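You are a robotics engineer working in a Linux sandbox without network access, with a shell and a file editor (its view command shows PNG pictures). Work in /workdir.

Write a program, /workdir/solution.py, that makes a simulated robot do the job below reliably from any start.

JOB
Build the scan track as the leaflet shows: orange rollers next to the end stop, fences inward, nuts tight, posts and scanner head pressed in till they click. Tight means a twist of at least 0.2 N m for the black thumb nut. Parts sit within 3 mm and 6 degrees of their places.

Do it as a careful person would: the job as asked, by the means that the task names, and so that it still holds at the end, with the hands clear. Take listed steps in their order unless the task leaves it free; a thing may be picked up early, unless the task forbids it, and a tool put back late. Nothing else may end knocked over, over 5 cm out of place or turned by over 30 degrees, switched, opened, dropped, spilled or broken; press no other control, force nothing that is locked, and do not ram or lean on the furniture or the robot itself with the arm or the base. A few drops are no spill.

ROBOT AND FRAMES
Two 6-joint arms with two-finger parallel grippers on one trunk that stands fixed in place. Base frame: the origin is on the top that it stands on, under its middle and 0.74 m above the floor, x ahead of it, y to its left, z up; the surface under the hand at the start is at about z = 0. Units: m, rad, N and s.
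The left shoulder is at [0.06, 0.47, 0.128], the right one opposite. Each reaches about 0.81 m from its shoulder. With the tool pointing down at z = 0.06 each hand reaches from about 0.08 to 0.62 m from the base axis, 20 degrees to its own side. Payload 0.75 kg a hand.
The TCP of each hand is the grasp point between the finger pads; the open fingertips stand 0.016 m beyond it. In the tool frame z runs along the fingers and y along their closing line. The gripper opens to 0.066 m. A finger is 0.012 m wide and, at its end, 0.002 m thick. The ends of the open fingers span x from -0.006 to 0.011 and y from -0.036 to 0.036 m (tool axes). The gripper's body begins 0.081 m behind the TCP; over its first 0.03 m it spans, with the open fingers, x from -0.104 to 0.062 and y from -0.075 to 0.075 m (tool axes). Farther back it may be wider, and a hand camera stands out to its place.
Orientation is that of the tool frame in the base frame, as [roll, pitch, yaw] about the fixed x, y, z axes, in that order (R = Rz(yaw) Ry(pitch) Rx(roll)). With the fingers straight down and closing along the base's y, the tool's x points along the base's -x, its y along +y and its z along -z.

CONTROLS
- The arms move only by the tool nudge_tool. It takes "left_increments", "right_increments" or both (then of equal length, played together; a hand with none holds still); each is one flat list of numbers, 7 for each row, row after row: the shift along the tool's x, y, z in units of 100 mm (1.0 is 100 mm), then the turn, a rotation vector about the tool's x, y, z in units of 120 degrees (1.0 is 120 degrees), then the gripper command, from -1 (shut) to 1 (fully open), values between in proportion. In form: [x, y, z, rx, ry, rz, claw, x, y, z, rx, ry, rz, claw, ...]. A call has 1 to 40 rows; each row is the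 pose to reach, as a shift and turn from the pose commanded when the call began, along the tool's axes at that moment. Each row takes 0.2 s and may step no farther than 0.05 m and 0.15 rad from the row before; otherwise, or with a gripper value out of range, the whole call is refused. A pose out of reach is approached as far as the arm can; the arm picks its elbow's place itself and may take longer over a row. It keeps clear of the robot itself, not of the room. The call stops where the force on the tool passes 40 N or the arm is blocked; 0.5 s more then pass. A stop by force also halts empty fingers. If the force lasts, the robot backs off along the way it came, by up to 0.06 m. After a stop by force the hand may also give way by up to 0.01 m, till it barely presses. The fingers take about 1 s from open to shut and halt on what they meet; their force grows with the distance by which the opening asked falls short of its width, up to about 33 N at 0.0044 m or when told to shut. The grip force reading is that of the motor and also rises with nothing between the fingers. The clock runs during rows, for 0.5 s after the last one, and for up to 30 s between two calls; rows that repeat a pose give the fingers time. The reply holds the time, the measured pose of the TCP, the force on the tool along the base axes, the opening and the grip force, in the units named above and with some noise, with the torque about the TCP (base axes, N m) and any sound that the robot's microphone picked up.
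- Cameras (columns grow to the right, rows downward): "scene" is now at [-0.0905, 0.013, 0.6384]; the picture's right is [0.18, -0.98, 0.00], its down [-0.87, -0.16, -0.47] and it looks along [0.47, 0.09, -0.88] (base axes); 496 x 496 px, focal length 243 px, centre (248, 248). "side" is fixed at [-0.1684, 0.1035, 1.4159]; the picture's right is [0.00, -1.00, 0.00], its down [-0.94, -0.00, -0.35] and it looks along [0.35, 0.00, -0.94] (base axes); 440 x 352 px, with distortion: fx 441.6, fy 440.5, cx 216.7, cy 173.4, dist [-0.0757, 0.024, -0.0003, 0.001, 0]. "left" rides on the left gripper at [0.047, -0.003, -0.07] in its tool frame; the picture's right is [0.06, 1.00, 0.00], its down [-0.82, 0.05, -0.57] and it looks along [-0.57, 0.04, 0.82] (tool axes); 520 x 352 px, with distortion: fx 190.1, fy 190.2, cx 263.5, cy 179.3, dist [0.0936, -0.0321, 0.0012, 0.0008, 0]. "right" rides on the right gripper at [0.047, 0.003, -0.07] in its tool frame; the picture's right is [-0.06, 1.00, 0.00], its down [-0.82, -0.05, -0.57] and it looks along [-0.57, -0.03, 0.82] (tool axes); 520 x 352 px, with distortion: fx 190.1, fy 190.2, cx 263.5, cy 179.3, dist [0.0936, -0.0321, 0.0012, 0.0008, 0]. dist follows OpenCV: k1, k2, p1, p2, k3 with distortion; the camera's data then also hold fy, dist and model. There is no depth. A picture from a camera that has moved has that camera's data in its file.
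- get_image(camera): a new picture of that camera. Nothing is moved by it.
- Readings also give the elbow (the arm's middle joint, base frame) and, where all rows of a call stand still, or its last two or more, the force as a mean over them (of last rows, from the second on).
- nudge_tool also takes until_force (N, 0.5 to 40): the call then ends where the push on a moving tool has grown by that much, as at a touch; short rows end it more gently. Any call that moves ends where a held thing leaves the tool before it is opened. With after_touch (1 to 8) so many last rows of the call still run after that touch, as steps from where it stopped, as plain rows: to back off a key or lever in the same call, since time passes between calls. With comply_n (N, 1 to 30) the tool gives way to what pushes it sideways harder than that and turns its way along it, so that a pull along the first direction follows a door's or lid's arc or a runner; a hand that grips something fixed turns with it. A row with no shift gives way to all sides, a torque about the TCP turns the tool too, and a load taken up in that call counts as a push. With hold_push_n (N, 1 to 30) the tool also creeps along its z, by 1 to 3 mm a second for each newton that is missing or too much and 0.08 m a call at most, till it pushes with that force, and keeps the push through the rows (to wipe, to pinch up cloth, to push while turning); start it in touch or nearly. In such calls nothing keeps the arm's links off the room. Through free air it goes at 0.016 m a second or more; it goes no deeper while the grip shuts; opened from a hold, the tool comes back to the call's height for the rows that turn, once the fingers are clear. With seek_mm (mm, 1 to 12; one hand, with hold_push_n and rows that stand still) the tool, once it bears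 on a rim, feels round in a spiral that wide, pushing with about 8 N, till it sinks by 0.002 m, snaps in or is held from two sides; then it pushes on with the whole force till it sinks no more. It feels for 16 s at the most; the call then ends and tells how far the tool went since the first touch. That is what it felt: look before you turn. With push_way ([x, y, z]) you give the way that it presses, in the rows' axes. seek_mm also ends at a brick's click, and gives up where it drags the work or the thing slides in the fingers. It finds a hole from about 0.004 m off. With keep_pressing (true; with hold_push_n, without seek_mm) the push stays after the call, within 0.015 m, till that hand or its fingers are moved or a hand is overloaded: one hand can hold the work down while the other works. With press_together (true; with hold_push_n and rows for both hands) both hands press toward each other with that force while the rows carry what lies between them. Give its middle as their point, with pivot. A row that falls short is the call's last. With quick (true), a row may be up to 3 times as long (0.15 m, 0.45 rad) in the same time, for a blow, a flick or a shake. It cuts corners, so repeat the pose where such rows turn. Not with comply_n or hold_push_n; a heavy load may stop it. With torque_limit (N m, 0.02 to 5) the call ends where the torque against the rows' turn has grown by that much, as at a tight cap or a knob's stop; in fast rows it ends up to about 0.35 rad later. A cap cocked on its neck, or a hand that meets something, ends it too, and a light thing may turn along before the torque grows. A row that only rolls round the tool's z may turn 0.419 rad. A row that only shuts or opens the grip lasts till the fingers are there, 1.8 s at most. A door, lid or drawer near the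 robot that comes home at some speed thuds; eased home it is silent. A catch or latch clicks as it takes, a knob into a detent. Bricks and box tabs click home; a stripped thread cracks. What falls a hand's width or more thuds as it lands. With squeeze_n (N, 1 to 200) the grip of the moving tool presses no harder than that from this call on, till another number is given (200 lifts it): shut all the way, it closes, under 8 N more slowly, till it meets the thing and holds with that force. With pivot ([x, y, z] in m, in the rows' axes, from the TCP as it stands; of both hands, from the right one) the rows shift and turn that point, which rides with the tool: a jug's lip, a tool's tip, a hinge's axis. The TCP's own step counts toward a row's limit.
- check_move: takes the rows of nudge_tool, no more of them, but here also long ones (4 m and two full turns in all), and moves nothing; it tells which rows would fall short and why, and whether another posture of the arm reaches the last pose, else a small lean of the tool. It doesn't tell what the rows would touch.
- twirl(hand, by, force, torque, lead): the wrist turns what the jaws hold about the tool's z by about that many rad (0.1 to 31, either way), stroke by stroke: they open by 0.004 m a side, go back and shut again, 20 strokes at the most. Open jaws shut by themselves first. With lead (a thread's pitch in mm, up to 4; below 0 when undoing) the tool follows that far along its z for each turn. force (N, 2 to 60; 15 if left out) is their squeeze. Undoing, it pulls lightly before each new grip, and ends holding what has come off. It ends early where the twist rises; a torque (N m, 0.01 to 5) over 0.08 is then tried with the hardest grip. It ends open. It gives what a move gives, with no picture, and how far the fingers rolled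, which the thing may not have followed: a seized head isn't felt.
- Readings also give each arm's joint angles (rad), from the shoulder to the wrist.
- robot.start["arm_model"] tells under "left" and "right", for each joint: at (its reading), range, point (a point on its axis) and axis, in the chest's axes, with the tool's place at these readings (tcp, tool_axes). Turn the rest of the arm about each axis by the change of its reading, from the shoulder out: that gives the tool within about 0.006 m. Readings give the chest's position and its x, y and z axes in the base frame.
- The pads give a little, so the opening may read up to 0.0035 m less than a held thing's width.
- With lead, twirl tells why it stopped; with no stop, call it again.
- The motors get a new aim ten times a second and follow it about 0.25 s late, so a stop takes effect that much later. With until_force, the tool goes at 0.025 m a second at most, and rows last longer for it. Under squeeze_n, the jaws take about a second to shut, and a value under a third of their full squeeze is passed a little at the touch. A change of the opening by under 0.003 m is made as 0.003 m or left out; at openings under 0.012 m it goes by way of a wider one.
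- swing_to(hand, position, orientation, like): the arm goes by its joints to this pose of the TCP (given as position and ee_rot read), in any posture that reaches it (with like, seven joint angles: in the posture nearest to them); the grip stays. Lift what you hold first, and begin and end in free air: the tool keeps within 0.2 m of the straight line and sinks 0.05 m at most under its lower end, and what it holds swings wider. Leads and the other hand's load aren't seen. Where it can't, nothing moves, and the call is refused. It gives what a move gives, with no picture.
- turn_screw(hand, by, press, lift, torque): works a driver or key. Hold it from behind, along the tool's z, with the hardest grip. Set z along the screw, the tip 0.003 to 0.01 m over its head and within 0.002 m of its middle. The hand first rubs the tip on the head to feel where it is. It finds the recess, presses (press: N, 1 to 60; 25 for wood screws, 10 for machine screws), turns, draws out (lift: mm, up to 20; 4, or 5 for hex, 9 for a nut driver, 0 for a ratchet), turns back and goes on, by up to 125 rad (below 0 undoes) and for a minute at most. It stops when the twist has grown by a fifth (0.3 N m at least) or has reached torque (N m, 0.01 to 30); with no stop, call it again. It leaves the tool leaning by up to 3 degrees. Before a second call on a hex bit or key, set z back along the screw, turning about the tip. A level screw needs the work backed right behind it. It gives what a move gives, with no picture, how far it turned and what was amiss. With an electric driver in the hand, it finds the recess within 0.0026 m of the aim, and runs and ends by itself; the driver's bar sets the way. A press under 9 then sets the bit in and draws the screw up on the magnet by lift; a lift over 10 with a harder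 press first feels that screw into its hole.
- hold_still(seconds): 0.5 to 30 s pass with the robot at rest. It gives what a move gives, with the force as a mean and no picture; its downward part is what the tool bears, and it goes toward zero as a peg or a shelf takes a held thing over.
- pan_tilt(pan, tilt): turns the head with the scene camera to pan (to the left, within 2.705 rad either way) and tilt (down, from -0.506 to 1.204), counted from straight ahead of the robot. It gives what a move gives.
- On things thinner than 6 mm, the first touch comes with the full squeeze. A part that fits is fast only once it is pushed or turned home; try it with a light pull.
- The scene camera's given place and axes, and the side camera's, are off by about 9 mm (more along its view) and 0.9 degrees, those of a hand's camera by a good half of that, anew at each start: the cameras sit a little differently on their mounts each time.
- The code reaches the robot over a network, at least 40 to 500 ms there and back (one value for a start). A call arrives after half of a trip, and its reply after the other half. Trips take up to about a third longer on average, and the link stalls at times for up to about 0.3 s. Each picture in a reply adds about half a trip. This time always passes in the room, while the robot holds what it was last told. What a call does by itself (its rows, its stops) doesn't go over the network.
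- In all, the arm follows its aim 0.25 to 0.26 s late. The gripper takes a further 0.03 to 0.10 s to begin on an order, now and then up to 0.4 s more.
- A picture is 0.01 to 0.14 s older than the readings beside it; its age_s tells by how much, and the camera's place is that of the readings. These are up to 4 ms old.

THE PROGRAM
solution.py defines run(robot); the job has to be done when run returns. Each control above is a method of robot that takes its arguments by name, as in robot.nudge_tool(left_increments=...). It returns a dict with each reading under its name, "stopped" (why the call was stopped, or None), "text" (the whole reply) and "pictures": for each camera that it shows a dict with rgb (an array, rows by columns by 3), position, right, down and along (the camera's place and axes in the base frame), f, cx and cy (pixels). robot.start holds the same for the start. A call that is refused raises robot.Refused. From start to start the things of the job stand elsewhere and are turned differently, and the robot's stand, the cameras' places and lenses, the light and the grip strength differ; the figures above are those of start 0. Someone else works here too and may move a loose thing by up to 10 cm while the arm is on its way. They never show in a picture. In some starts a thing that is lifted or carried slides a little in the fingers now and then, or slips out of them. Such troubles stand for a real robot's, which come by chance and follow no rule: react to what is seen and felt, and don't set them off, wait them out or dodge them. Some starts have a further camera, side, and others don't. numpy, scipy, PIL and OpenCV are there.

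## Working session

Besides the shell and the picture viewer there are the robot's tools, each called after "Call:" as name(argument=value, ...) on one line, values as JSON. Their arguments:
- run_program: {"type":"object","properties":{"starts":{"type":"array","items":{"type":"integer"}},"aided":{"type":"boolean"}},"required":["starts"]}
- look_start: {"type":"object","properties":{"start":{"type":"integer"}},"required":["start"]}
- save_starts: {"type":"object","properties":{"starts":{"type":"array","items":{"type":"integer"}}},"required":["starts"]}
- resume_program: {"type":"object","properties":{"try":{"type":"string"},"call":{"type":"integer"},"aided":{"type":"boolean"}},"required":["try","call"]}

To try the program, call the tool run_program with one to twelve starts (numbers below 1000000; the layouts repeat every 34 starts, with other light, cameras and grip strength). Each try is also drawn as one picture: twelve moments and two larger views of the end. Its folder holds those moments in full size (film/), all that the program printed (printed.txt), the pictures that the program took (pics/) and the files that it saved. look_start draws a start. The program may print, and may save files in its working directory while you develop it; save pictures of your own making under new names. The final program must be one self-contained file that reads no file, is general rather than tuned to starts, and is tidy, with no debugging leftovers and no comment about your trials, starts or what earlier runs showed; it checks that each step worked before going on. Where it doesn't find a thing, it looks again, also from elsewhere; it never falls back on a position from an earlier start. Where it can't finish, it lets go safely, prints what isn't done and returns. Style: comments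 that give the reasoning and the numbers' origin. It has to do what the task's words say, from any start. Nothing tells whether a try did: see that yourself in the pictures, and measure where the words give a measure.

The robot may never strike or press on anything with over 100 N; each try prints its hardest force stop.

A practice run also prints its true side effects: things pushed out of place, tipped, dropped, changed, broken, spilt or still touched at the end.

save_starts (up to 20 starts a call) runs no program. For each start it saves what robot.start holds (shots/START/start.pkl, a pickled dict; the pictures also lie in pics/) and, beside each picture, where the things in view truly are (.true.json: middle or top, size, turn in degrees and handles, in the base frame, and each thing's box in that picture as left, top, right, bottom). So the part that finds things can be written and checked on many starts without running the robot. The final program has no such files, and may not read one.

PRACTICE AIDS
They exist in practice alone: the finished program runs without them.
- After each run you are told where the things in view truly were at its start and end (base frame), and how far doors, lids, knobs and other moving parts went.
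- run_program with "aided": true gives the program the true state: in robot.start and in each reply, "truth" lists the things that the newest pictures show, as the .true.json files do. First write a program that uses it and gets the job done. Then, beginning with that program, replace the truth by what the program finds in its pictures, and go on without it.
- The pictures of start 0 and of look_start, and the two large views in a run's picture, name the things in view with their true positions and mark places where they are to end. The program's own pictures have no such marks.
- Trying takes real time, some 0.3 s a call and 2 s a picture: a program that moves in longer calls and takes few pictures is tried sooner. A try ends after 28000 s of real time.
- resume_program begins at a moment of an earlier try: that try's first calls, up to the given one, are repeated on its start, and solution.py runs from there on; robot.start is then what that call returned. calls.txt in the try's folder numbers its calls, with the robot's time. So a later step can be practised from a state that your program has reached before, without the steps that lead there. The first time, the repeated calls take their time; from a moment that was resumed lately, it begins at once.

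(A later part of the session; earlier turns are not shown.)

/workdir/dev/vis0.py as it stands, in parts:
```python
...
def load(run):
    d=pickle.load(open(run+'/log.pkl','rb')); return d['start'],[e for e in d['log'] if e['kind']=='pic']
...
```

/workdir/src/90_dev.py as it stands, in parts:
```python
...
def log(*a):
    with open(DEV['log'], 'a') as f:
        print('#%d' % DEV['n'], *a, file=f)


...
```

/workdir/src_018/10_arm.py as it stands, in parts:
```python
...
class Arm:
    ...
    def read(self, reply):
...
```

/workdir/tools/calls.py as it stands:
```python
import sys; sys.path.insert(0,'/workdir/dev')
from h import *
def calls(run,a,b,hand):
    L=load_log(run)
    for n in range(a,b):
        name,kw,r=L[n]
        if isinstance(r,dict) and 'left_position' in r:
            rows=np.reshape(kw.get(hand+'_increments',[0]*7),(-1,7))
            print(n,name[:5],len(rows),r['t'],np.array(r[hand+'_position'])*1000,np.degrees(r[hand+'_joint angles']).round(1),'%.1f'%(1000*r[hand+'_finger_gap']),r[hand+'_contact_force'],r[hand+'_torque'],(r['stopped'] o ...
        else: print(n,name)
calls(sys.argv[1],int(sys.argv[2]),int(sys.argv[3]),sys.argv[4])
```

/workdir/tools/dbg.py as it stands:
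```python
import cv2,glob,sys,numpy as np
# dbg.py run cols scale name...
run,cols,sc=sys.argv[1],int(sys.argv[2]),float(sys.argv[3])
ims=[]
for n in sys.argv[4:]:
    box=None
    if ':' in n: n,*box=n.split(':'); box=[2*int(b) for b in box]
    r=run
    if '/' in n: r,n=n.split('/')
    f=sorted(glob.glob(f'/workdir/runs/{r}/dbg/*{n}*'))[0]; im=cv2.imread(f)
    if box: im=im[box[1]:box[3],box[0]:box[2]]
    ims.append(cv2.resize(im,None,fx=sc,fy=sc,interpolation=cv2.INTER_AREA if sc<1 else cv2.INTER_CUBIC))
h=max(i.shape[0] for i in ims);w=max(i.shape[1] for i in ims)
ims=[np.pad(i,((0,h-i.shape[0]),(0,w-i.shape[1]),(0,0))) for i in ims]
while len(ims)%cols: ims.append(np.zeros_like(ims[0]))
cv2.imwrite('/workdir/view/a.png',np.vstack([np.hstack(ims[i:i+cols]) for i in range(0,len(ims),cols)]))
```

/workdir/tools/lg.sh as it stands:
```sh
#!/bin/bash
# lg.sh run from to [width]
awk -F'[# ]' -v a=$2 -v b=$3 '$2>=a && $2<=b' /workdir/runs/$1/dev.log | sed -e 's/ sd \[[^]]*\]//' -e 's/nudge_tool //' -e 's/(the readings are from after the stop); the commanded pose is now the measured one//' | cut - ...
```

```bash
cd /workdir; tools/lg.sh 018_start65 388 412 150 | grep -v "fit frame"; python3 tools/calls.py 018_start65 396 409 left | cut -c1-200; echo; tools/lg.sh 018_start65 460 476 150 | grep -v "fit frame"; echo;  tools/lg.sh 018_start32 570 606 150 | grep -v "fit frame"; python3 tools/calls.py 018_start32 577 584 left | cut -c1-200
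```

```text
#388   regrip [-0.15 -0.08 -0.  ] 23.2 [-3.02  2.41  0.78]
#389 STOPPED stopped in row 6 (left hand): the torque grew by the amount asked; the commanded pose is now the measured one
#389   stroke 38.4 False -0.28 23.2 [0.3 0.4 0.3]
#390   tighten -2.060 0.29 23.2
#391   tighten -2.011 0.36 23.2
#392   tighten -1.959 0.30 23.2
#393   tighten -1.912 0.32 23.2
#394   tighten -1.864 0.27 23.4
#395   tighten -1.792 -0.03 18.8
#396   tighten -1.749 0.07 17.2
#397   tighten -1.705 0.11 17.0
#398   tighten -1.652 -0.06 16.4
#399   tighten -1.601 -0.06 13.6
#400 STOPPED stopped in row 2 (left hand): the held thing left the tool; the commanded pose is now the measured one
#407 TROUBLE the hand does not come to rest around a nut
#409 TEXT left hand out of reach, approached as far as the arm can: row 1 (row 1: the arm can't take that pose from this posture; short by 0.0 m and 0
#411 PLAN nut left cost 6.0 final False (431.7 192.7 78.8|yaw -89.5 tilt 179.9) None
396 nudge 2 731.5 [422.3 185.   72.3] [ 37.3  25.3   0.   84.5   2.3  71.1 100.2] 17.2 [-1.2, -1.6, 1.0] [-0.05, -0.06, 0.07]  last [0. 0. 0.] [0.   0.   2.86]
397 nudge 2 732.6 [421.6 184.4  72.4] [37.4 25.3  0.  84.5  2.3 71.2 97.6] 17.0 [-0.4, -3.9, 2.1] [0.0, 0.0, 0.11]  last [0. 0. 0.] [0.   0.   2.86]
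398 nudge 2 733.7 [420.8 184.3  72.6] [37.4 25.3  0.  84.5  2.4 71.3 94.5] 16.4 [-2.4, -1.5, 2.5] [-0.17, -0.07, -0.05]  last [0. 0. 0.] [0.   0.   2.86]
399 nudge 2 734.8 [419.3 184.2  72.7] [37.5 25.3  0.  84.5  2.5 71.7 91.6] 13.6 [-5.8, -0.1, 0.6] [-0.09, -0.03, -0.06]  last [0. 0. 0.] [0.   0.   2.86]
400 nudge 2 736.4 [418.5 181.1  73.3] [37.8 25.2  0.  84.5  2.7 71.4 88.9] 0.0 [0.0, 0.7, 0.4] [0.0, -0.04, -0.02] nd): the held thing left the tool; the comman last [0. 0. 0.] [0.   0.   2.86]
401 nudge 2 737.5 [419.6 180.5  75.8] [37.8 25.2  0.  84.   2.7 71.7 88.9] 0.0 [-0.6, -0.2, -2.1] [-0.01, -0.07, -0.01]  last [  0.6   -3.85 -11.91] [ 1.55  0.01 -0.12]
402 nudge 2 739.0 [420.  179.9  76.9] [37.8 25.1  0.  83.9  2.7 71.6 88.9] 37.0 [0.7, -2.6, -1.5] [0.03, 0.03, 0.01]  last [ 0. -0.  0.] [ 0. -0.  0.]
403 swing 1 739.9 [419.6 180.5  77.1] [37.8 25.1  0.  83.9  2.7 71.9 88.9] 37.0 [-1.7, 1.2, -1.1] [0.02, -0.03, -0.02]  last [0 0 0] [0 0 0]
404 nudge 5 741.6 [422.2 175.4  78.9] [ 38.   25.1   0.   83.6   2.8  70.9 159.4] 37.4 [4.2, -2.9, -4.8] [-0.14, -0.06, -0.24]  last [0. 0. 0.] [  0.     0.   -71.25]
405 nudge 3 743.0 [423.3 175.6  77.3] [ 38.   25.    0.   84.1   2.5  70.  160.3] 36.4 [7.3, -13.1, 2.5] [-0.14, 0.02, -0.23]  last [-10.15 -16.58   5.78] [ 1.05 -0.82 -1.93]
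406 nudge 3 744.3 [423.4 175.8  77.2] [ 38.1  24.9   0.   84.2   2.2  69.8 160.3] 36.2 [8.7, -17.6, 7.1] [-0.13, -0.04, -0.31]  last [-8.24 -5.73  8.85] [-0.01 -2.06 -0.48]
407 nudge 3 745.6 [423.4 175.8  77.2] [ 38.1  24.9   0.   84.2   2.1  69.8 160.2] 36.2 [12.0, -24.1, 7.1] [-0.17, -0.06, -0.45]  last [-7.18 -5.24  3.36] [ 0.02 -1.4  -0.55]
408 nudge 2 746.8 [423.1 175.8  77.1] [ 38.2  24.9   0.   84.3   2.   69.8 160.2] 36.8 [7.6, -12.6, 1.3] [-0.22, -0.09, -0.22]  last [ 14.21  15.35 -12.42] [0.26 2.85 2.32]

#462   fit nut (149.4 -76.3 -2.2|yaw -0.0 tilt 0.1) moved [0.2 0.0 -1.4|-0.0 -0.1 -0.0] score 0.47 [0.47 0.56 0.49] col 0.98
#465   fit nut (149.6 -76.3 -1.7|yaw -0.0 tilt 0.1) moved [0.1 -0.0 0.5|-0.0 -0.0 -0.0] score 0.49 [0.49 0.53 0.55] col 1.00
#466   pick 24 [ 0.32 -0.87  0.61] [ 0.6 -3.  -0.7]
#467   pick 10 [ 0.28 -0.45 -1.5 ] [-0.9  1.3  0.7]
#469   pick 0 [19.26  2.73  0.39] [-1.6  5.8 -0.3]
#470   closed 0.0 22.1 [-20.3 2.5 -0.4|0.1 -0.4 -1.8] [-0.53  2.65  0.36]
#470 TROUBLE the fingers missed the nut
#474 PLAN nut left cost 6.5 final True (149.5 -76.3 18.3|yaw 180.0 tilt 179.9) (279.0 191.4 71.9|yaw -104.4 tilt 179.9)
#476   fit nut (147.4 -73.5 -2.5|yaw -0.0 tilt 0.1) moved [-2.2 2.8 -0.8|0.0 -0.1 -0.0] score 0.48 [0.48 0.57 0.51] col 0.96

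#570   tighten -2.067 0.34 23.5
#571   tighten -2.004 0.09 23.1
#572   tighten -1.953 -0.06 21.4
#573   tighten -1.900 -0.01 19.7
#574   tighten -1.857 0.08 19.0
#575   tighten -1.808 0.09 18.7
#576   tighten -1.762 0.22 18.4
#577   tighten -1.714 0.25 18.0
#578   tighten -1.668 0.47 18.0
#579   tighten -1.603 0.06 10.2
#580   tighten -1.553 0.11 9.2
#581 STOPPED stopped in row 2 (left hand): the held thing left the tool; the commanded pose is now the measured one
#588   regrip [1.15 0.06 0.81] 24.1 [-1.92  0.2   2.27]
#589 STOPPED stopped in row 2 (left hand): the torque grew by the amount asked; the commanded pose is now the measured one
#589   stroke 38.4 False -0.15 23.8 [ 1.7 -2.9 -3.7]
#590   tighten -2.752 0.36 23.8
#591   tighten -2.707 0.37 24.1
#592   tighten -2.643 0.13 23.8
#593   tighten -2.591 0.06 23.1
#594   tighten -2.542 0.09 22.8
#595   tighten -2.492 0.14 22.4
#596   tighten -2.448 0.21 22.1
#597   tighten -2.396 0.13 21.8
#598   tighten -2.347 0.28 21.8
#599   tighten -2.301 0.35 21.4
#600   tighten -2.252 0.29 20.7
#601 STOPPED stopped in row 2 (left hand): the held thing left the tool; the commanded pose is now the measured one
577 nudge 2 1046.3 [267.1  75.9  71.3] [61.5 23.4  0.  87.9  1.8 71.1 98.1] 18.0 [-2.7, -1.7, 0.6] [0.01, 0.08, 0.25]  last [0. 0. 0.] [0.   0.   2.86]
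578 nudge 2 1047.5 [266.7  76.2  71.4] [61.5 23.4  0.  87.8  1.9 71.2 95.5] 18.0 [-4.4, 0.4, 0.2] [-0.01, 0.03, 0.47]  last [0. 0. 0.] [0.   0.   2.86]
579 nudge 2 1048.6 [262.3  76.6  71.6] [61.9 23.4  0.  87.9  2.  71.9 91.8] 10.2 [-6.9, 4.0, 6.3] [-0.09, 0.04, 0.07]  last [0. 0. 0.] [0.   0.   2.86]
580 nudge 2 1049.7 [261.7  76.9  71.8] [62.  23.3  0.  88.1  2.  71.8 88.9] 9.2 [-5.0, 1.5, 7.2] [0.13, 0.15, 0.11]  last [0. 0. 0.] [0.   0.   2.86]
581 nudge 2 1051.4 [262.4  73.8  72.4] [62.1 23.3  0.  87.9  2.1 71.1 86.1] 0.0 [2.1, -1.8, 0.4] [0.08, -0.01, -0.01] nd): the held thing left the tool; the comman last [0. 0. 0.] [0.   0.   2.86]
582 nudge 2 1052.6 [262.5  73.5  74.2] [62.1 23.2  0.  87.6  2.1 71.6 86.1] 0.0 [-0.3, 0.2, -2.4] [-0.07, -0.02, -0.02]  last [  0.82  -3.38 -11.34] [ 1.58 -0.07  0.15]
583 nudge 2 1054.1 [262.7  73.1  75.6] [62.1 23.1  0.  87.5  2.1 71.6 86.1] 37.1 [0.3, -1.5, -1.9] [0.05, 0.02, -0.02]  last [0. 0. 0.] [-0.  0. -0.]
```

```bash
cd /workdir && cat > dev/t_tight.py <<'EOF'
import glob,re,sys,pickle,numpy as np
def calls(run):
    f=open(run+'/log.pkl','rb'); L=[]
    while True:
        try: n,kw,r=pickle.load(f)
        except EOFError: return L
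        L.append(r if isinstance(r,dict) and n!='get_image' else None)
for run in sorted(sum([glob.glob('/workdir/runs/%s_*'%a) for a in sys.argv[1:]],[])):
    L=calls(run); seq=None; hand=None
    lines=open(run+'/dev.log').read().splitlines()+['#0 end']
    for l in lines:
        m=re.match(r'#(\d+) +(\w+) (.*)',l)
        if not m: continue
        n=int(m[1])
        if m[2]=='PLAN' and 'nut' in l: hand='left' if ' left ' in l else 'right'
        if m[2]=='tighten': seq.append([float(x) for x in m[3].split()]); continue
        if m[2] in('STOPPED','TEXT'): continue
        if seq:
            s=np.array(seq)[:11]; lag=10*(0.05*np.arange(1,len(s)+1)-(s[:,0]-q0))
            print(run[14:].replace('start',''),n0,hand[0],'F%.0f'%L[n0][hand+'_finger_force'],'g%.1f'%g0,rolled,'|',' '.join('%2.0f'%(100*x) for x in s[:,1]),'| lag',' '.join('%2.0f'%(100*x) for x in lag),'| gap %.1f'%s[-1,2] if abs(s[-1,2]-g0)>.5 else '')
        seq=None
        if m[2]=='stroke' and 'False' in l:
            seq=[]; n0=n; rolled=m[3].split()[0]; g0=1000*L[n][hand+'_finger_gap']; q0=L[n][hand+'_joint angles'][6]*(-1 if hand=='left' else 1)
EOF
python3 dev/t_tight.py 018
```

```text
018_12 420 l F30 g23.0 38.5 | 26 37 42 43 | lag 25 28 36 37 
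018_12 531 l F30 g23.0 38.3 | 29 40 39 48 | lag 31 39 39 41 
018_12 657 r F30 g23.0 38.5 | 33 46 49 | lag 34 48 42 
018_14 438 l F33 g23.0 37.8 | 29 32 34 41 48 | lag 26 31 31 34 32 
018_14 534 l F33 g23.0 37.9 | 33 34 43 42 | lag 28 29 34 29 
018_14 618 r F33 g23.0 38.0 | 32 38 43 | lag 25 27 30 
018_14 698 r F33 g23.0 38.3 | 29 36 43 48 | lag 28 32 33 31 
018_24 388 l F33 g23.0 38.4 | 28 40 39 41 | lag 30 35 31 38 
018_24 493 l F33 g23.0 38.6 | 31 32 37 42 45 | lag 26 30 28 31 30 
018_24 609 l F33 g23.0 39.2 | 35 37 47 | lag 36 42 45 
018_24 697 l F33 g23.0 38.4 | 30 34 38 47 | lag 35 40 35 41 
018_27 488 l F29 g23.1 38.2 | 28 29 42 40 | lag 24 32 32 36 
018_27 594 l F29 g23.1 38.6 | 30 34 37 40 42 | lag 30 26 31 34 39 
018_27 698 r F29 g23.1 38.4 | 27 32 39 46 | lag 29 31 30 38 
018_27 780 r F29 g23.1 41.1 | 26 40 43 | lag 29 41 47 
018_30 413 l F33 g22.9 38.4 | 30 35 38 39 46 | lag 34 29 31 36 36 
018_30 521 l F32 g22.9 38.5 | 39 41 50 | lag 39 39 38 
018_30 609 r F33 g22.9 38.5 | 30 37 46 | lag 32 32 31 
018_30 698 r F34 g22.9 38.4 | 36 39 47 | lag 25 25 28 
018_32 460 l F29 g23.1 38.4 | 31 41 37 47 | lag 26 25 26 30 
018_32 565 l F29 g23.1 38.4 | 29 35 33 30 34  9 -6 -1  8  9 22 | lag 29 35 37 36 39 26 25 22 29 30 34 | gap 18.4
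018_32 589 l F29 g23.8 38.4 | 36 37 13  6  9 14 21 13 28 35 29 | lag 27 32 18 16 17 17 23 21 22 26 27 | gap 20.7
018_32 610 l F29 g23.5 38.5 | 33 28 23  8 13 11 16 23 28 29 | lag 25 28 30 19 20 25 27 26 27 28 | gap 20.7
018_32 629 l F29 g23.8 38.5 | 41 38 34 27 11 18 19 21 26 28 25 | lag 29 33 24 19 18 18 19 24 22 23 23 | gap 21.1
018_32 723 r F29 g23.1 38.7 | 29 40 39 43 | lag 29 35 34 33 
018_32 807 r F29 g23.1 38.5 | 28 43 42 | lag 26 31 34 
018_33 421 l F33 g23.0 37.9 | 33 39 39 47 | lag 40 38 42 44 
018_33 529 l F33 g23.0 38.4 | 36 37 45 | lag 40 40 38 
018_33 639 r F33 g23.2 39.4 | 29 33 37 43 45 | lag 20 21 25 28 23 
018_33 733 l F32 g23.0 38.6 | 34 40 42 | lag 38 43 39 
018_35 1260 l F33 g23.0 38.9 | 40 54 | lag 33 40 
018_35 1340 l F33 g23.0 38.6 | 29 30 34 40 43 | lag 33 34 33 29 37 
018_35 1422 l F33 g23.0 38.7 | 35 43 48 | lag 28 28 32 
018_35 1502 l F33 g23.0 38.0 | 35 36 41 46 | lag 35 44 37 44 
018_4 426 l F34 g22.9 38.1 | 33 34 34 37 44 | lag 23 26 30 35 32 
018_4 536 l F33 g22.9 38.1 | 30 35 42 44 | lag 37 34 41 38 
018_4 622 r F33 g22.9 37.9 | 34 41 47 | lag 36 30 36 
018_4 707 r F33 g22.9 38.4 | 30 37 42 40 | lag 19 29 28 26 
018_65 389 l F29 g23.2 38.4 | 29 36 30 32 27 -3  7 11 -6 -6 | lag 35 36 34 37 39 17 24 30 27 26 | gap 13.6
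018_65 429 l F28 g23.2 38.5 | 36 52 | lag 37 43 
018_65 556 l F29 g23.2 38.4 | 28 36 40 41 | lag 34 33 31 45 
018_65 647 r F29 g23.2 38.7 | 34 42 48 | lag 30 33 29 
018_65 756 r F29 g23.2 38.4 | 29 36 40 42 | lag 21 30 28 28 
018_7 449 l F24 g23.2 38.0 | 31 39 39 40 44 | lag 33 40 35 41 40 
018_7 558 l F25 g23.2 38.2 | 31 35 39 40 43 | lag 33 34 37 34 41 
018_7 644 r F25 g23.2 37.9 | 30 37 41 41 | lag 24 24 27 28 
018_7 733 r F25 g23.2 38.3 | 30 33 36 47 | lag 31 28 31 35 
018_87 411 l F32 g23.0 38.0 | 27 34 39 41 42 | lag 29 21 28 34 35 
018_87 495 l F32 g24.6 37.8 | 25 20  8 20 15 28 31 34 37 53 | lag 23 24 23 22 14 21 25 26 26 29 | gap 23.0
018_87 583 l F33 g24.6 37.8 | 25  9 14 15 20 26 35 37 44 | lag 29 26 21 30 23 33 35 36 40 | gap 23.0
018_87 692 l F30 g24.8 38.0 | 29 26 20 23 10 11 21 27 33 37 40 | lag 31 27 26 27 19 19 21 32 28 29 33 | gap 23.0
```

```bash
cd /workdir && python3 tools/calls.py 018_start65 463 473 left | cut -c1-200; grep "#409" runs/018_start65/dev.log; echo; tools/lg.sh 018_start33 606 620 150 | grep -v "fit frame"; python3 tools/calls.py 018_start33 608 617 right | cut -c1-200; echo; tools/lg.sh 018_start7 598 612 150 | grep -v "fit frame";  python3 tools/calls.py 018_start7 600 607 right | cut -c1-200
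```

```text
463 nudge 4 830.3 [150.2 -73.   47.7] [80.1 46.1  0.  52.6  1.2 82.3 79.3] 66.0 [-0.2, -0.5, 0.8] [0.06, 0.04, 0.08]  last [ 8.78 -0.53 32.39] [-0.59 -0.27  1.35]
464 nudge 2 831.4 [148.1 -72.3  48.5] [80.1 46.3  0.  52.2  1.8 83.1 78.8] 66.0 [-0.5, 3.2, -1.0] [-0.05, -0.04, 0.02]  last [  3.13  -2.57 -15.07] [1.19 0.43 0.15]
465 get_image
466 nudge 2 833.2 [148.9 -74.4  42.4] [80.2 46.3  0.  53.4  1.5 81.  79.3] 37.0 [0.6, -3.0, -0.7] [0.03, 0.04, -0.01]  last [-2.    0.66 11.82] [ 0.08 -0.68 -0.71]
467 nudge 3 834.5 [148.9 -73.9  26.3] [80.3 47.4  0.  54.4  1.2 79.3 79.3] 37.0 [-0.9, 1.3, 0.7] [-0.03, -0.02, 0.06]  last [-0.01  2.24 23.63] [-1.12  0.18  0.57]
468 nudge 2 835.6 [147.  -73.8  18.8] [80.3 47.5  0.  55.7  1.6 77.6 79.1] 37.0 [0.0, 0.2, 1.1] [0.07, -0.02, 0.07]  last [0.82 0.09 8.93] [ 0.16  0.41 -0.13]
469 nudge 2 836.8 [167.8 -70.7  18.2] [78.3 47.7  0.  55.4  1.3 77.7 79.1] 37.0 [-1.6, 5.8, -0.3] [-0.01, 0.02, 0.01]  last [-24.16   1.    -4.28] [ 0.7  -0.63 -2.15]
470 nudge 2 838.3 [168.8 -70.9  18.2] [78.3 47.7  0.  55.4  1.1 77.6 79.1] 0.0 [-0.5, 2.6, 0.3] [-0.02, 0.02, -0.01]  last [0. 0. 0.] [-0.  0. -0.]
471 nudge 2 839.4 [168.8 -70.7  17.8] [78.3 47.7  0.  55.5  1.1 77.6 79.1] 0.0 [0.7, -4.6, -0.4] [0.03, 0.02, 0.03]  last [-2.74  1.79 -2.44] [-0.07 -0.06 -0.45]
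472 nudge 2 840.7 [169.1 -70.2  17. ] [78.2 47.7  0.  55.6  1.1 77.5 79.1] 12.0 [0.4, -3.8, 0.8] [0.05, -0.02, 0.01]  last [0. 0. 0.] [-0.  0. -0.]
#409 TEXT nudge_tool left hand out of reach, approached as far as the arm can: row 1 (row 1: the arm can't take that pose from this posture; short by 0.0 m and 0.052 rad)

#609   regrip [-2.21  1.01  0.  ] 24.0 [ 2.67 -4.31  5.09]
#610   stroke 33.5 True 0.09 23.2 [ 4.  -6.7  5.6]
#615 TROUBLE the hand does not come to rest around a nut
#619 PLAN nut right cost 30.8 final False (392.1 3.2 78.5|yaw 33.4 tilt 176.2) None
608 nudge 1 1032.9 [ 344.6 -559.   251. ] [-17.6 -11.6   0.   98.4   0.4  93.1  -0.4] 66.0 [0.0, -0.9, -0.2] [-0.01, -0.02, -0.04]  last [0 0 0] [0 0 0]
609 nudge 1 1034.1 [ 344.6 -559.   251. ] [-17.6 -11.6   0.   98.4   0.4  93.1  -0.4] 66.0 [0.8, 0.1, 0.7] [-0.01, 0.0, 0.01]  last [0 0 0] [0 0 0]
610 nudge 1 1038.1 [ 344.6 -559.   251.1] [-17.6 -11.6   0.   98.4   0.4  93.1  -0.4] 66.0 [-0.2, -1.4, -0.3] [-0.01, -0.02, 0.0]  last [0 0 0] [0 0 0]
611 nudge 1 1039.4 [ 344.6 -559.   251.1] [-17.6 -11.6   0.   98.4   0.4  93.1  -0.4] 66.0 [0.8, 0.5, -0.1] [-0.01, -0.03, -0.01]  last [0 0 0] [0 0 0]
612 nudge 1 1043.0 [ 344.6 -559.   251.1] [-17.6 -11.6   0.   98.4   0.4  93.1  -0.4] 66.0 [-0.3, -0.2, -0.1] [-0.01, 0.02, 0.0]  last [0 0 0] [0 0 0]
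613 nudge 1 1044.0 [ 344.6 -559.   251.1] [-17.6 -11.6   0.   98.4   0.4  93.1  -0.4] 66.0 [0.5, -0.4, 0.4] [0.0, 0.02, 0.01]  last [0 0 0] [0 0 0]
614 nudge 1 1045.0 [ 344.6 -559.   251.2] [-17.6 -11.6   0.   98.4   0.4  93.1  -0.4] 66.0 [0.5, 0.4, -0.8] [-0.02, 0.0, 0.0]  last [0 0 0] [0 0 0]
615 nudge 1 1046.2 [ 344.6 -559.   251.2] [-17.6 -11.6   0.   98.4   0.4  93.1  -0.4] 66.0 [0.3, 0.6, -0.5] [-0.01, 0.02, -0.01]  last [0 0 0] [0 0 0]
616 nudge 1 1047.3 [ 344.5 -559.   251.2] [-17.6 -11.6   0.   98.4   0.4  93.1  -0.4] 66.0 [-0.7, -0.5, 0.3] [-0.02, 0.01, 0.0]  last [0 0 0] [0 0 0]

#598   fit nut (404.8 -98.8 56.6|yaw -92.4 tilt 0.0) moved [0.0 -0.6 -1.3|-0.0 -0.0 -0.0] score 0.40 [0.49 0.4  0.42] col 0.70
#599   pick 24 [-0.75 -0.31 -0.38] [ 0.8 -1.   1.2]
#600   pick 10 [ 0.52 -0.32 -0.04] [0.  1.  1.2]
#601   pick 0 [-0.7   0.21  0.42] [-0.4  0.   0.5]
#604 STOPPED stopped in row 2 (right hand): the held thing left the tool; the commanded pose is now the measured one
#605   regrip [-0.2   0.4  -1.25] 24.7 [1.01 1.39 0.22]
#606   stroke 10.6 True 0.06 24.7 [0.7 2.  0.5]
#612   regrip [ 0.01  0.29 -0.15] 24.7 [ 3.57  4.59 -0.21]
600 nudge 3 1013.6 [405.5 -91.9  89.2] [  47.4   32.6    0.    68.9    0.4   76.7 -127.5] 38.0 [0.0, 1.0, 1.2] [0.01, 0.02, -0.07]  last [ 1.01  0.75 13.76] [-0.26  0.2  -0.04]
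601 nudge 2 1014.7 [404.3 -91.4  79.7] [  47.4   32.8    0.    70.5    0.7   74.6 -127.7] 38.0 [-0.4, 0.0, 0.5] [-0.06, 0.02, -0.06]  last [-1.04 -0.26  9.94] [ 0.27 -0.12  0.12]
602 nudge 3 1015.9 [403.4 -92.2  75.9] [  47.4   33.1    0.    70.5    0.8   74.8 -160. ] 38.0 [-3.2, -3.3, -1.1] [0.05, -0.06, -0.03]  last [0. 0. 0.] [  0.     0.   -32.63]
603 nudge 2 1017.0 [404.8 -91.2  78. ] [  47.4   33.1    0.    70.2    0.7   74.8 -160.5] 38.0 [-0.4, 0.4, -1.7] [0.07, -0.02, -0.07]  last [  4.65  -0.74 -16.39] [ 0.47  1.99 -0.43]
604 nudge 2 1018.8 [406.  -90.6  79.4] [  47.5   33.     0.    70.1    0.4   74.5 -160.5] 24.7 [0.5, 1.5, -1.8] [-0.09, 0.02, 0.05] and): the held thing left the tool; the comma last [0. 0. 0.] [-0.  
605 nudge 2 1019.8 [406.  -90.6  79.4] [  47.5   33.     0.    70.2    0.4   74.5 -160.5] 24.7 [0.7, 1.1, 0.0] [-0.12, -0.07, 0.03]  last [-0.  0.  0.] [ 0.  0. -0.]
606 nudge 15 1023.5 [404.9 -89.5  78.1] [ 47.6  33.1   0.   70.2   0.5  74.4 160.1] 24.7 [0.7, 2.0, 0.5] [0.05, 0.16, 0.07]  last [0. 0. 0.] [  0.     0.   320.94]
```

```bash
cd /workdir && tools/lg.sh 018_start33 575 640 130 | grep -v "fit frame"; python3 tools/calls.py 018_start33 604 617 left | cut -c1-200; echo; tools/lg.sh 018_start27 840 900 190 | grep -v "fit frame"
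```

```text
#576   pick 10 [-0.24  0.67 -5.53] [ 5.5 -7.7  0.2]
#577   pick 0 [-0.32 -0.32  0.75] [ 4.6 -6.9  0.5]
#582   regrip [ 0.69 -0.72 -0.05] 24.0 [ 4.34 -8.05  0.58]
#583   stroke 11.1 True 0.05 23.2 [ 3.9 -6.5  0.3]
#588   regrip [ 0.58  0.2  -1.15] 23.2 [-0.28  0.27  0.97]
#589   stroke 16.7 True 0.06 23.2 [ 1.3 -1.7  5.5]
#594   regrip [0.39 0.49 1.07] 23.2 [-0.78 -0.3   0.65]
#595   stroke 22.3 True 0.08 23.2 [ 1.5 -3.8  2.3]
#601   regrip [-0.51  0.5   1.98] 23.0 [-0.55  1.34  0.05]
#602   stroke 27.9 True 0.12 23.2 [-0.2  0.9 -0.6]
#609   regrip [-2.21  1.01  0.  ] 24.0 [ 2.67 -4.31  5.09]
#610   stroke 33.5 True 0.09 23.2 [ 4.  -6.7  5.6]
#615 TROUBLE the hand does not come to rest around a nut
#619 PLAN nut right cost 30.8 final False (392.1 3.2 78.5|yaw 33.4 tilt 176.2) None
#622   fit nut (391.4 3.2 55.7|yaw -86.7 tilt 0.2) moved [-0.1 0.5 -2.3|0.0 -0.0 0.0] score 0.33 [0.37 0.33 0.31] col 0.72
#622   fit nut (389.7 2.3 49.7|yaw -86.7 tilt 3.4) moved [0.6 -1.2 -8.3|-2.7 -1.6 -0.1] score 0.49 [0.62 0.49 0.38] col 0.70
#624   fit nut (390.2 2.3 51.0|yaw -86.6 tilt 0.2) moved [0.6 -0.7 -1.1|0.0 -0.0 0.0] score 0.49 [0.56 0.49 0.5 ] col 0.67
#625   pick 24 [ 0.52 -0.07  1.03] [4.  7.4 1.5]
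#626   pick 10 [ 1.16  0.48 -0.3 ] [0.4 0.3 0.3]
#627   pick 0 [ 1.13 -0.1  -0.12] [4.1 6.4 0.3]
#631   regrip [ 0.13 -0.7  -1.11] 24.0 [ 3.97  4.35 -0.01]
#632   stroke 38.3 True 0.06 23.5 [3.8 5.5 0.7]
#638   regrip [ 0.13 -0.5   1.14] 23.2 [-2.7  -2.32  0.97]
#639 STOPPED stopped in row 9 (right hand): the torque grew by the amount asked; the commanded pose is now the measured one
#639   stroke 39.4 False -0.28 23.2 [0.  0.9 1.1]
#640   tighten -1.602 0.29 23.2
604 nudge 15 1028.3 [392.1   1.1  76.5] [ 54.4  47.2   0.   45.2   0.9  83.5 160.2] 37.2 [-0.1, 0.0, -1.2] [-0.03, -0.02, -0.08]  last [0. 0. 0.] [   0.      0.   -320.86]
605 nudge 2 1029.3 [390.9   2.6  72.3] [ 54.4  47.2   0.   46.    0.9  83.2 160.2] 37.2 [5.8, -6.8, 0.5] [0.0, 0.04, -0.02]  last [-2.75  0.35 -3.45] [0.12 0.15 0.08]
606 nudge 2 1030.7 [393.2   0.9  77.6] [ 54.4  46.8   0.   45.8   0.6  82.7 160.3] 37.2 [4.2, -5.0, -0.4] [0.03, 0.02, -0.04]  last [ 5.08 -2.57 -7.52] [ 0.62  1.32 -0.13]
607 nudge 2 1031.7 [389.9   3.2  74.2] [ 54.4  46.6   0.   46.6   0.9  83.  160.3] 37.2 [-0.9, 1.7, 0.6] [-0.01, -0.07, -0.03]  last [-9.64 -0.63 21.05] [-1.28 -2.67 -0.57]
608 nudge 2 1032.9 [390.1   3.9  71.2] [ 54.4  46.7   0.   47.2   0.9  82.4 160.3] 25.3 [2.1, -2.6, 1.0] [-0.03, 0.02, -0.05]  last [-0.  0.  0.] [ 0.  0. -0.]
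609 nudge 2 1034.1 [390.1   4.   71. ] [ 54.4  46.6   0.   47.3   0.9  82.3 160.4] 24.0 [3.4, -4.4, 5.5] [0.08, 0.01, -0.1]  last [-0.  0.  0.] [ 0.  0. -0.]
610 nudge 15 1038.1 [389.2   3.8  69.2] [  54.4   46.8    0.    47.3    1.1   82.4 -160. ] 23.2 [4.0, -6.7, 5.6] [0.17, 0.04, 0.09]  last [0. 0. 0.] [  0.     0.   320.86]
611 nudge 2 1039.4 [387.7   2.1  69.1] [  54.5   46.8    0.    47.4    1.4   82.2 -160.2] 37.0 [1.5, -4.3, 2.7] [-0.01, 0.01, 0.04]  last [-0. -0. -0.] [-0.  0. -0.]
612 nudge 15 1043.0 [393.    6.4  66.9] [ 53.9  47.1   0.   47.2   1.1  82.4 160.1] 37.2 [2.0, -2.5, 0.7] [0.02, -0.05, -0.03]  last [0. 0. 0.] [   0.      0.   -320.86]
613 nudge 2 1044.0 [391.7   3.8  70.3] [ 54.2  46.9   0.   46.8   0.9  82.5 160.2] 37.2 [-0.3, -0.6, -1.9] [0.07, -0.02, -0.01]  last [  8.44   2.47 -17.96] [0.98 2.38 0.59]
614 nudge 2 1045.0 [393.2   1.7  77.2] [ 54.3  46.9   0.   45.5   0.9  83.2 160.3] 37.2 [-1.5, 1.7, -1.5] [0.05, 0.04, -0.04]  last [ 1.27  0.05 -1.71] [ 0.11  0.21 -0.02]
615 nudge 2 1046.2 [390.7   3.9  66.2] [ 54.4  46.9   0.   47.6   0.8  81.8 160.4] 37.2 [-0.9, 0.6, 0.1] [-0.02, -0.03, -0.04]  last [-6.98  2.91 20.7 ] [-0.83 -2.35  0.02]
616 nudge 2 1047.3 [390.3   4.   66.6] [ 54.4  46.9   0.   47.6   0.9  82.  160.3] 37.2 [-0.4, 0.9, -0.3] [0.04, 0.01, 0.07]  last [-0.35 -3.06 -4.5 ] [ 0.22  0.72 -0.07]

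#840   pick 0 [ 0.09 -0.16 -0.07] [1.6 0.1 1.8]
#841   closed 14.8 29.0 [-0.3 0.2 0.7|-0.2 -0.0 -0.2] [-0.22 -0.12  2.39]
#842   lifted 14.8 [ 0.3 -0.1 -3. ]
#844   fit post (469.1 -37.1 63.6|yaw 45.4 tilt 1.4) moved [0.6 0.5 -2.0|1.0 -1.5 0.1] score 0.13 [0.13 0.13 0.16] col 0.25
#844   fit post (457.9 -53.0 55.8|yaw 45.1 tilt 8.5) moved [-18.6 -2.7 -10.0|-1.6 7.9 0.0] score 0.30 [0.32 0.3  0.17] col 0.30
#848   over [ 4.19 -1.54  5.3 ] [ 3.4 -0.7  9.4]
#849   down 16.0 [ 5.08 -0.02 25.08] [ 4.1 -1.1 11.2]
#851   fit post (469.9 -30.5 55.4|yaw 45.2 tilt 1.5) moved [0.3 0.4 -2.1|0.8 -1.1 0.1] score 0.12 [0.17 0.12 0.13] col 0.24
#851   fit post (458.0 -47.2 48.2|yaw 45.0 tilt 11.0) moved [-19.9 -2.9 -9.2|-1.7 11.0 0.0] score 0.21 [0.21 0.31 0.18] col 0.23
#855   over [2.59 0.26 5.12] [ 3.3 -2.7  9.5]
#856   down 16.0 [ 0.68  5.77 23.87] [ 1.9 -2.3 15. ]
#858   fit post (456.0 -33.6 52.8|yaw 45.8 tilt 5.6) moved [-11.4 1.2 -3.1|-0.1 5.6 -0.0] score 0.12 [0.22 0.12 0.1 ] col 0.11
#858   fit post (456.7 -37.1 44.8|yaw 45.9 tilt 9.6) moved [-13.4 -1.8 -11.2|0.7 9.6 0.0] score 0.14 [0.22 0.14 0.24] col 0.33
#858 TROUBLE the post is not seen in the fingers
#859 SET DOWN post cost 10.0 (470.5 -322.8 20.5|yaw -0.9 tilt 0.3)
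#861   fit stand (469.5 -384.3 0.4|yaw -0.9 tilt 0.2) moved [0.3 0.4 -0.5|-0.0 0.0 0.0] score 0.42 [0.43 0.42 0.38] col 0.27
#861   fit post (462.5 -310.4 47.1|yaw 75.1 tilt 2.8) moved [-0.6 -0.1 2.1|-0.2 1.3 -0.0] score 0.14 [0.2  0.14 0.19] col 0.19
#861   fit post (469.1 -323.5 39.7|yaw 75.0 tilt 5.2) moved [-11.4 -10.1 -5.1|-6.0 2.5 0.0] score 0.12 [0.35 0.12 0.28] col 0.37
#865   over [-0.27  0.22  1.76] [-2.  -1.4 18.5]
#866   down 16.0 [ 0.82  3.16 21.64] [-3.8 -1.4 19.8]
#868   fit stand (469.5 -384.2 0.4|yaw -1.0 tilt 0.2) moved [-0.0 0.1 -0.0|-0.0 -0.0 -0.1] score 0.40 [0.4  0.5  0.41] col 0.31
#868   fit post (469.4 -326.0 44.9|yaw 74.2 tilt 2.9) moved [-3.3 -1.2 1.7|-0.3 2.8 -0.0] score 0.11 [0.34 0.11 0.22] col 0.28
#868   fit post (469.9 -325.7 39.1|yaw 74.1 tilt 4.3) moved [-2.9 -1.6 -4.1|1.1 -4.0 -0.0] score 0.14 [0.36 0.14 0.21] col 0.47
#872   over [ 0.95 -1.23 -0.  ] [ 0.9 -0.5 -1.5]
#873   down 16.0 [-1.67  2.34 13.76] [ 0.5 -1.6  7. ]
#874   down 12.0 [-0.65  1.71 13.36] [-0.6 -0.6  8. ]
#875   down 8.0 [ 2.13 -0.55 12.46] [-2.  -2.7 14.5]
#877   fit stand (469.3 -384.2 0.5|yaw -1.1 tilt 0.2) moved [-0.2 0.0 0.1|-0.0 -0.0 -0.1] score 0.40 [0.4 0.5 0.4] col 0.31
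#877   fit post (469.3 -326.1 47.2|yaw 74.2 tilt 4.4) moved [-5.3 -0.2 1.9|0.2 4.1 0.0] score 0.15 [0.31 0.15 0.24] col 0.21
#877   fit post (469.9 -321.1 27.7|yaw 74.2 tilt 8.1) moved [-0.2 0.6 -17.6|0.3 -8.5 -0.0] score 0.09 [0.3  0.09 0.49] col 0.23
#877 TROUBLE setting down the post is not seen in the fingers
#878 SET DOWN post cost 9.4 (468.1 -446.1 20.7|yaw -1.1 tilt 0.2)
#880   fit stand (470.0 -384.7 0.1|yaw -1.3 tilt 0.1) moved [0.7 -0.5 -0.4|0.1 -0.0 -0.2] score 0.44 [0.44 0.49 0.42] col 0.39
#880   fit post (466.9 -452.5 56.9|yaw 73.8 tilt 4.3) moved [-8.6 2.0 -1.8|1.0 4.0 0.1] score 0.16 [0.29 0.16 0.19] col 0.13
#880   fit post (478.2 -415.3 44.6|yaw 73.6 tilt 20.1) moved [30.3 1.7 -13.9|0.9 -20.4 -0.0] score 0.44 [0.5  0.44 0.39] col 0.22
#884   over [-1.84  0.02 -1.94] [-3.6 -1.1 -1. ]
#885   down 16.0 [-2.05 -0.58 12.89] [ 0.4 -0.2  0.3]
#886   down 12.0 [-1.49 -0.2  10.45] [-2.5 -0.2 -0.5]
#887   down 8.0 [-0.61 -0.53  7.35] [0.6 0.6 1. ]
#888   down 4.0 [-1.07 -1.03  3.81] [0.2 0.5 4.7]
#889   down 0.0 [-0.32 -0.98  3.72] [-1.4  0.7 10.2]
#890   fit stand (469.4 -385.7 0.2|yaw -0.8 tilt 0.1) moved [-0.7 -1.1 0.1|0.2 -0.0 0.5] score 0.26 [0.39 0.26 0.35] col 0.24
#890   fit post (468.8 -446.0 23.1|yaw 73.7 tilt 0.6) moved [1.5 -0.0 -1.0|-0.1 -0.9 -0.0] score 0.33 [0.33 0.36 0.31] col 0.14
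#890   fit post (478.4 -410.6 15.8|yaw 73.8 tilt 16.8) moved [38.2 0.7 -8.2|0.4 -17.0 0.2] score 0.34 [0.34 0.34 0.3 ] col 0.30
#890   misfit 1.8 3.0
#894 PLAN post right cost 2.9 final True (468.6 -447.8 105.1|yaw -60.8 tilt 160.1) (465.9 -30.6 117.2|yaw 15.4 tilt 160.0)
#896   fit stand (469.3 -384.8 0.0|yaw -0.9 tilt 0.1) moved [-0.0 0.9 -0.1|0.0 -0.0 -0.1] score 0.38 [0.38 0.39 0.41] col 0.62
#896   fit post (467.6 -447.2 20.4|yaw -0.9 tilt 0.1) moved [-0.7 -0.4 0.4|-0.0 -0.0 -0.0] score 0.66 [0.66 0.72 0.32] col 0.00
#896   fit post (466.8 -447.8 21.1|yaw -0.9 tilt 0.5) moved [-1.6 -0.9 1.2|-0.2 0.4 -0.0] score 0.69 [0.69 0.74 0.33] col 0.00
#898   fit stand (469.5 -385.0 0.1|yaw -0.9 tilt 0.1) moved [0.1 -0.2 0.1|0.0 0.0 -0.0] score 0.39 [0.39 0.46 0.42] col 0.58
#898   fit post (467.7 -447.5 21.6|yaw -0.9 tilt 0.1) moved [0.0 -0.0 1.2|0.0 0.0 0.0] score 0.72 [0.72 0.72 0.36] col 0.56
#898   fit post (467.3 -447.3 22.0|yaw -0.9 tilt 0.4) moved [-0.4 0.1 1.6|0.1 0.3 0.0] score 0.73 [0.73 0.76 0.37] col 0.53
#899   pick 24 [0.48 0.35 0.97] [-0.2  0.1  1.3]
```

```bash
cd /workdir && python3 tools/dbg.py 018_start27 3 0.9 0844_post_1:120:0:400:352 0851_post_1:120:0:400:352 0858_post_1:120:0:400:352 0861_post_1:120:0:400:352 0868_post_1:120:0:400:352 0880_post_1:120:0:400:352 && echo ok; tools/lg.sh 018_start27 832 840 190 | grep PLAN
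```

```text
ok
#833 PLAN post right cost 1.9 final True (470.4 -322.8 105.4|yaw -120.9 tilt 165.1) (465.9 -30.6 117.2|yaw -134.6 tilt 165.0)
```

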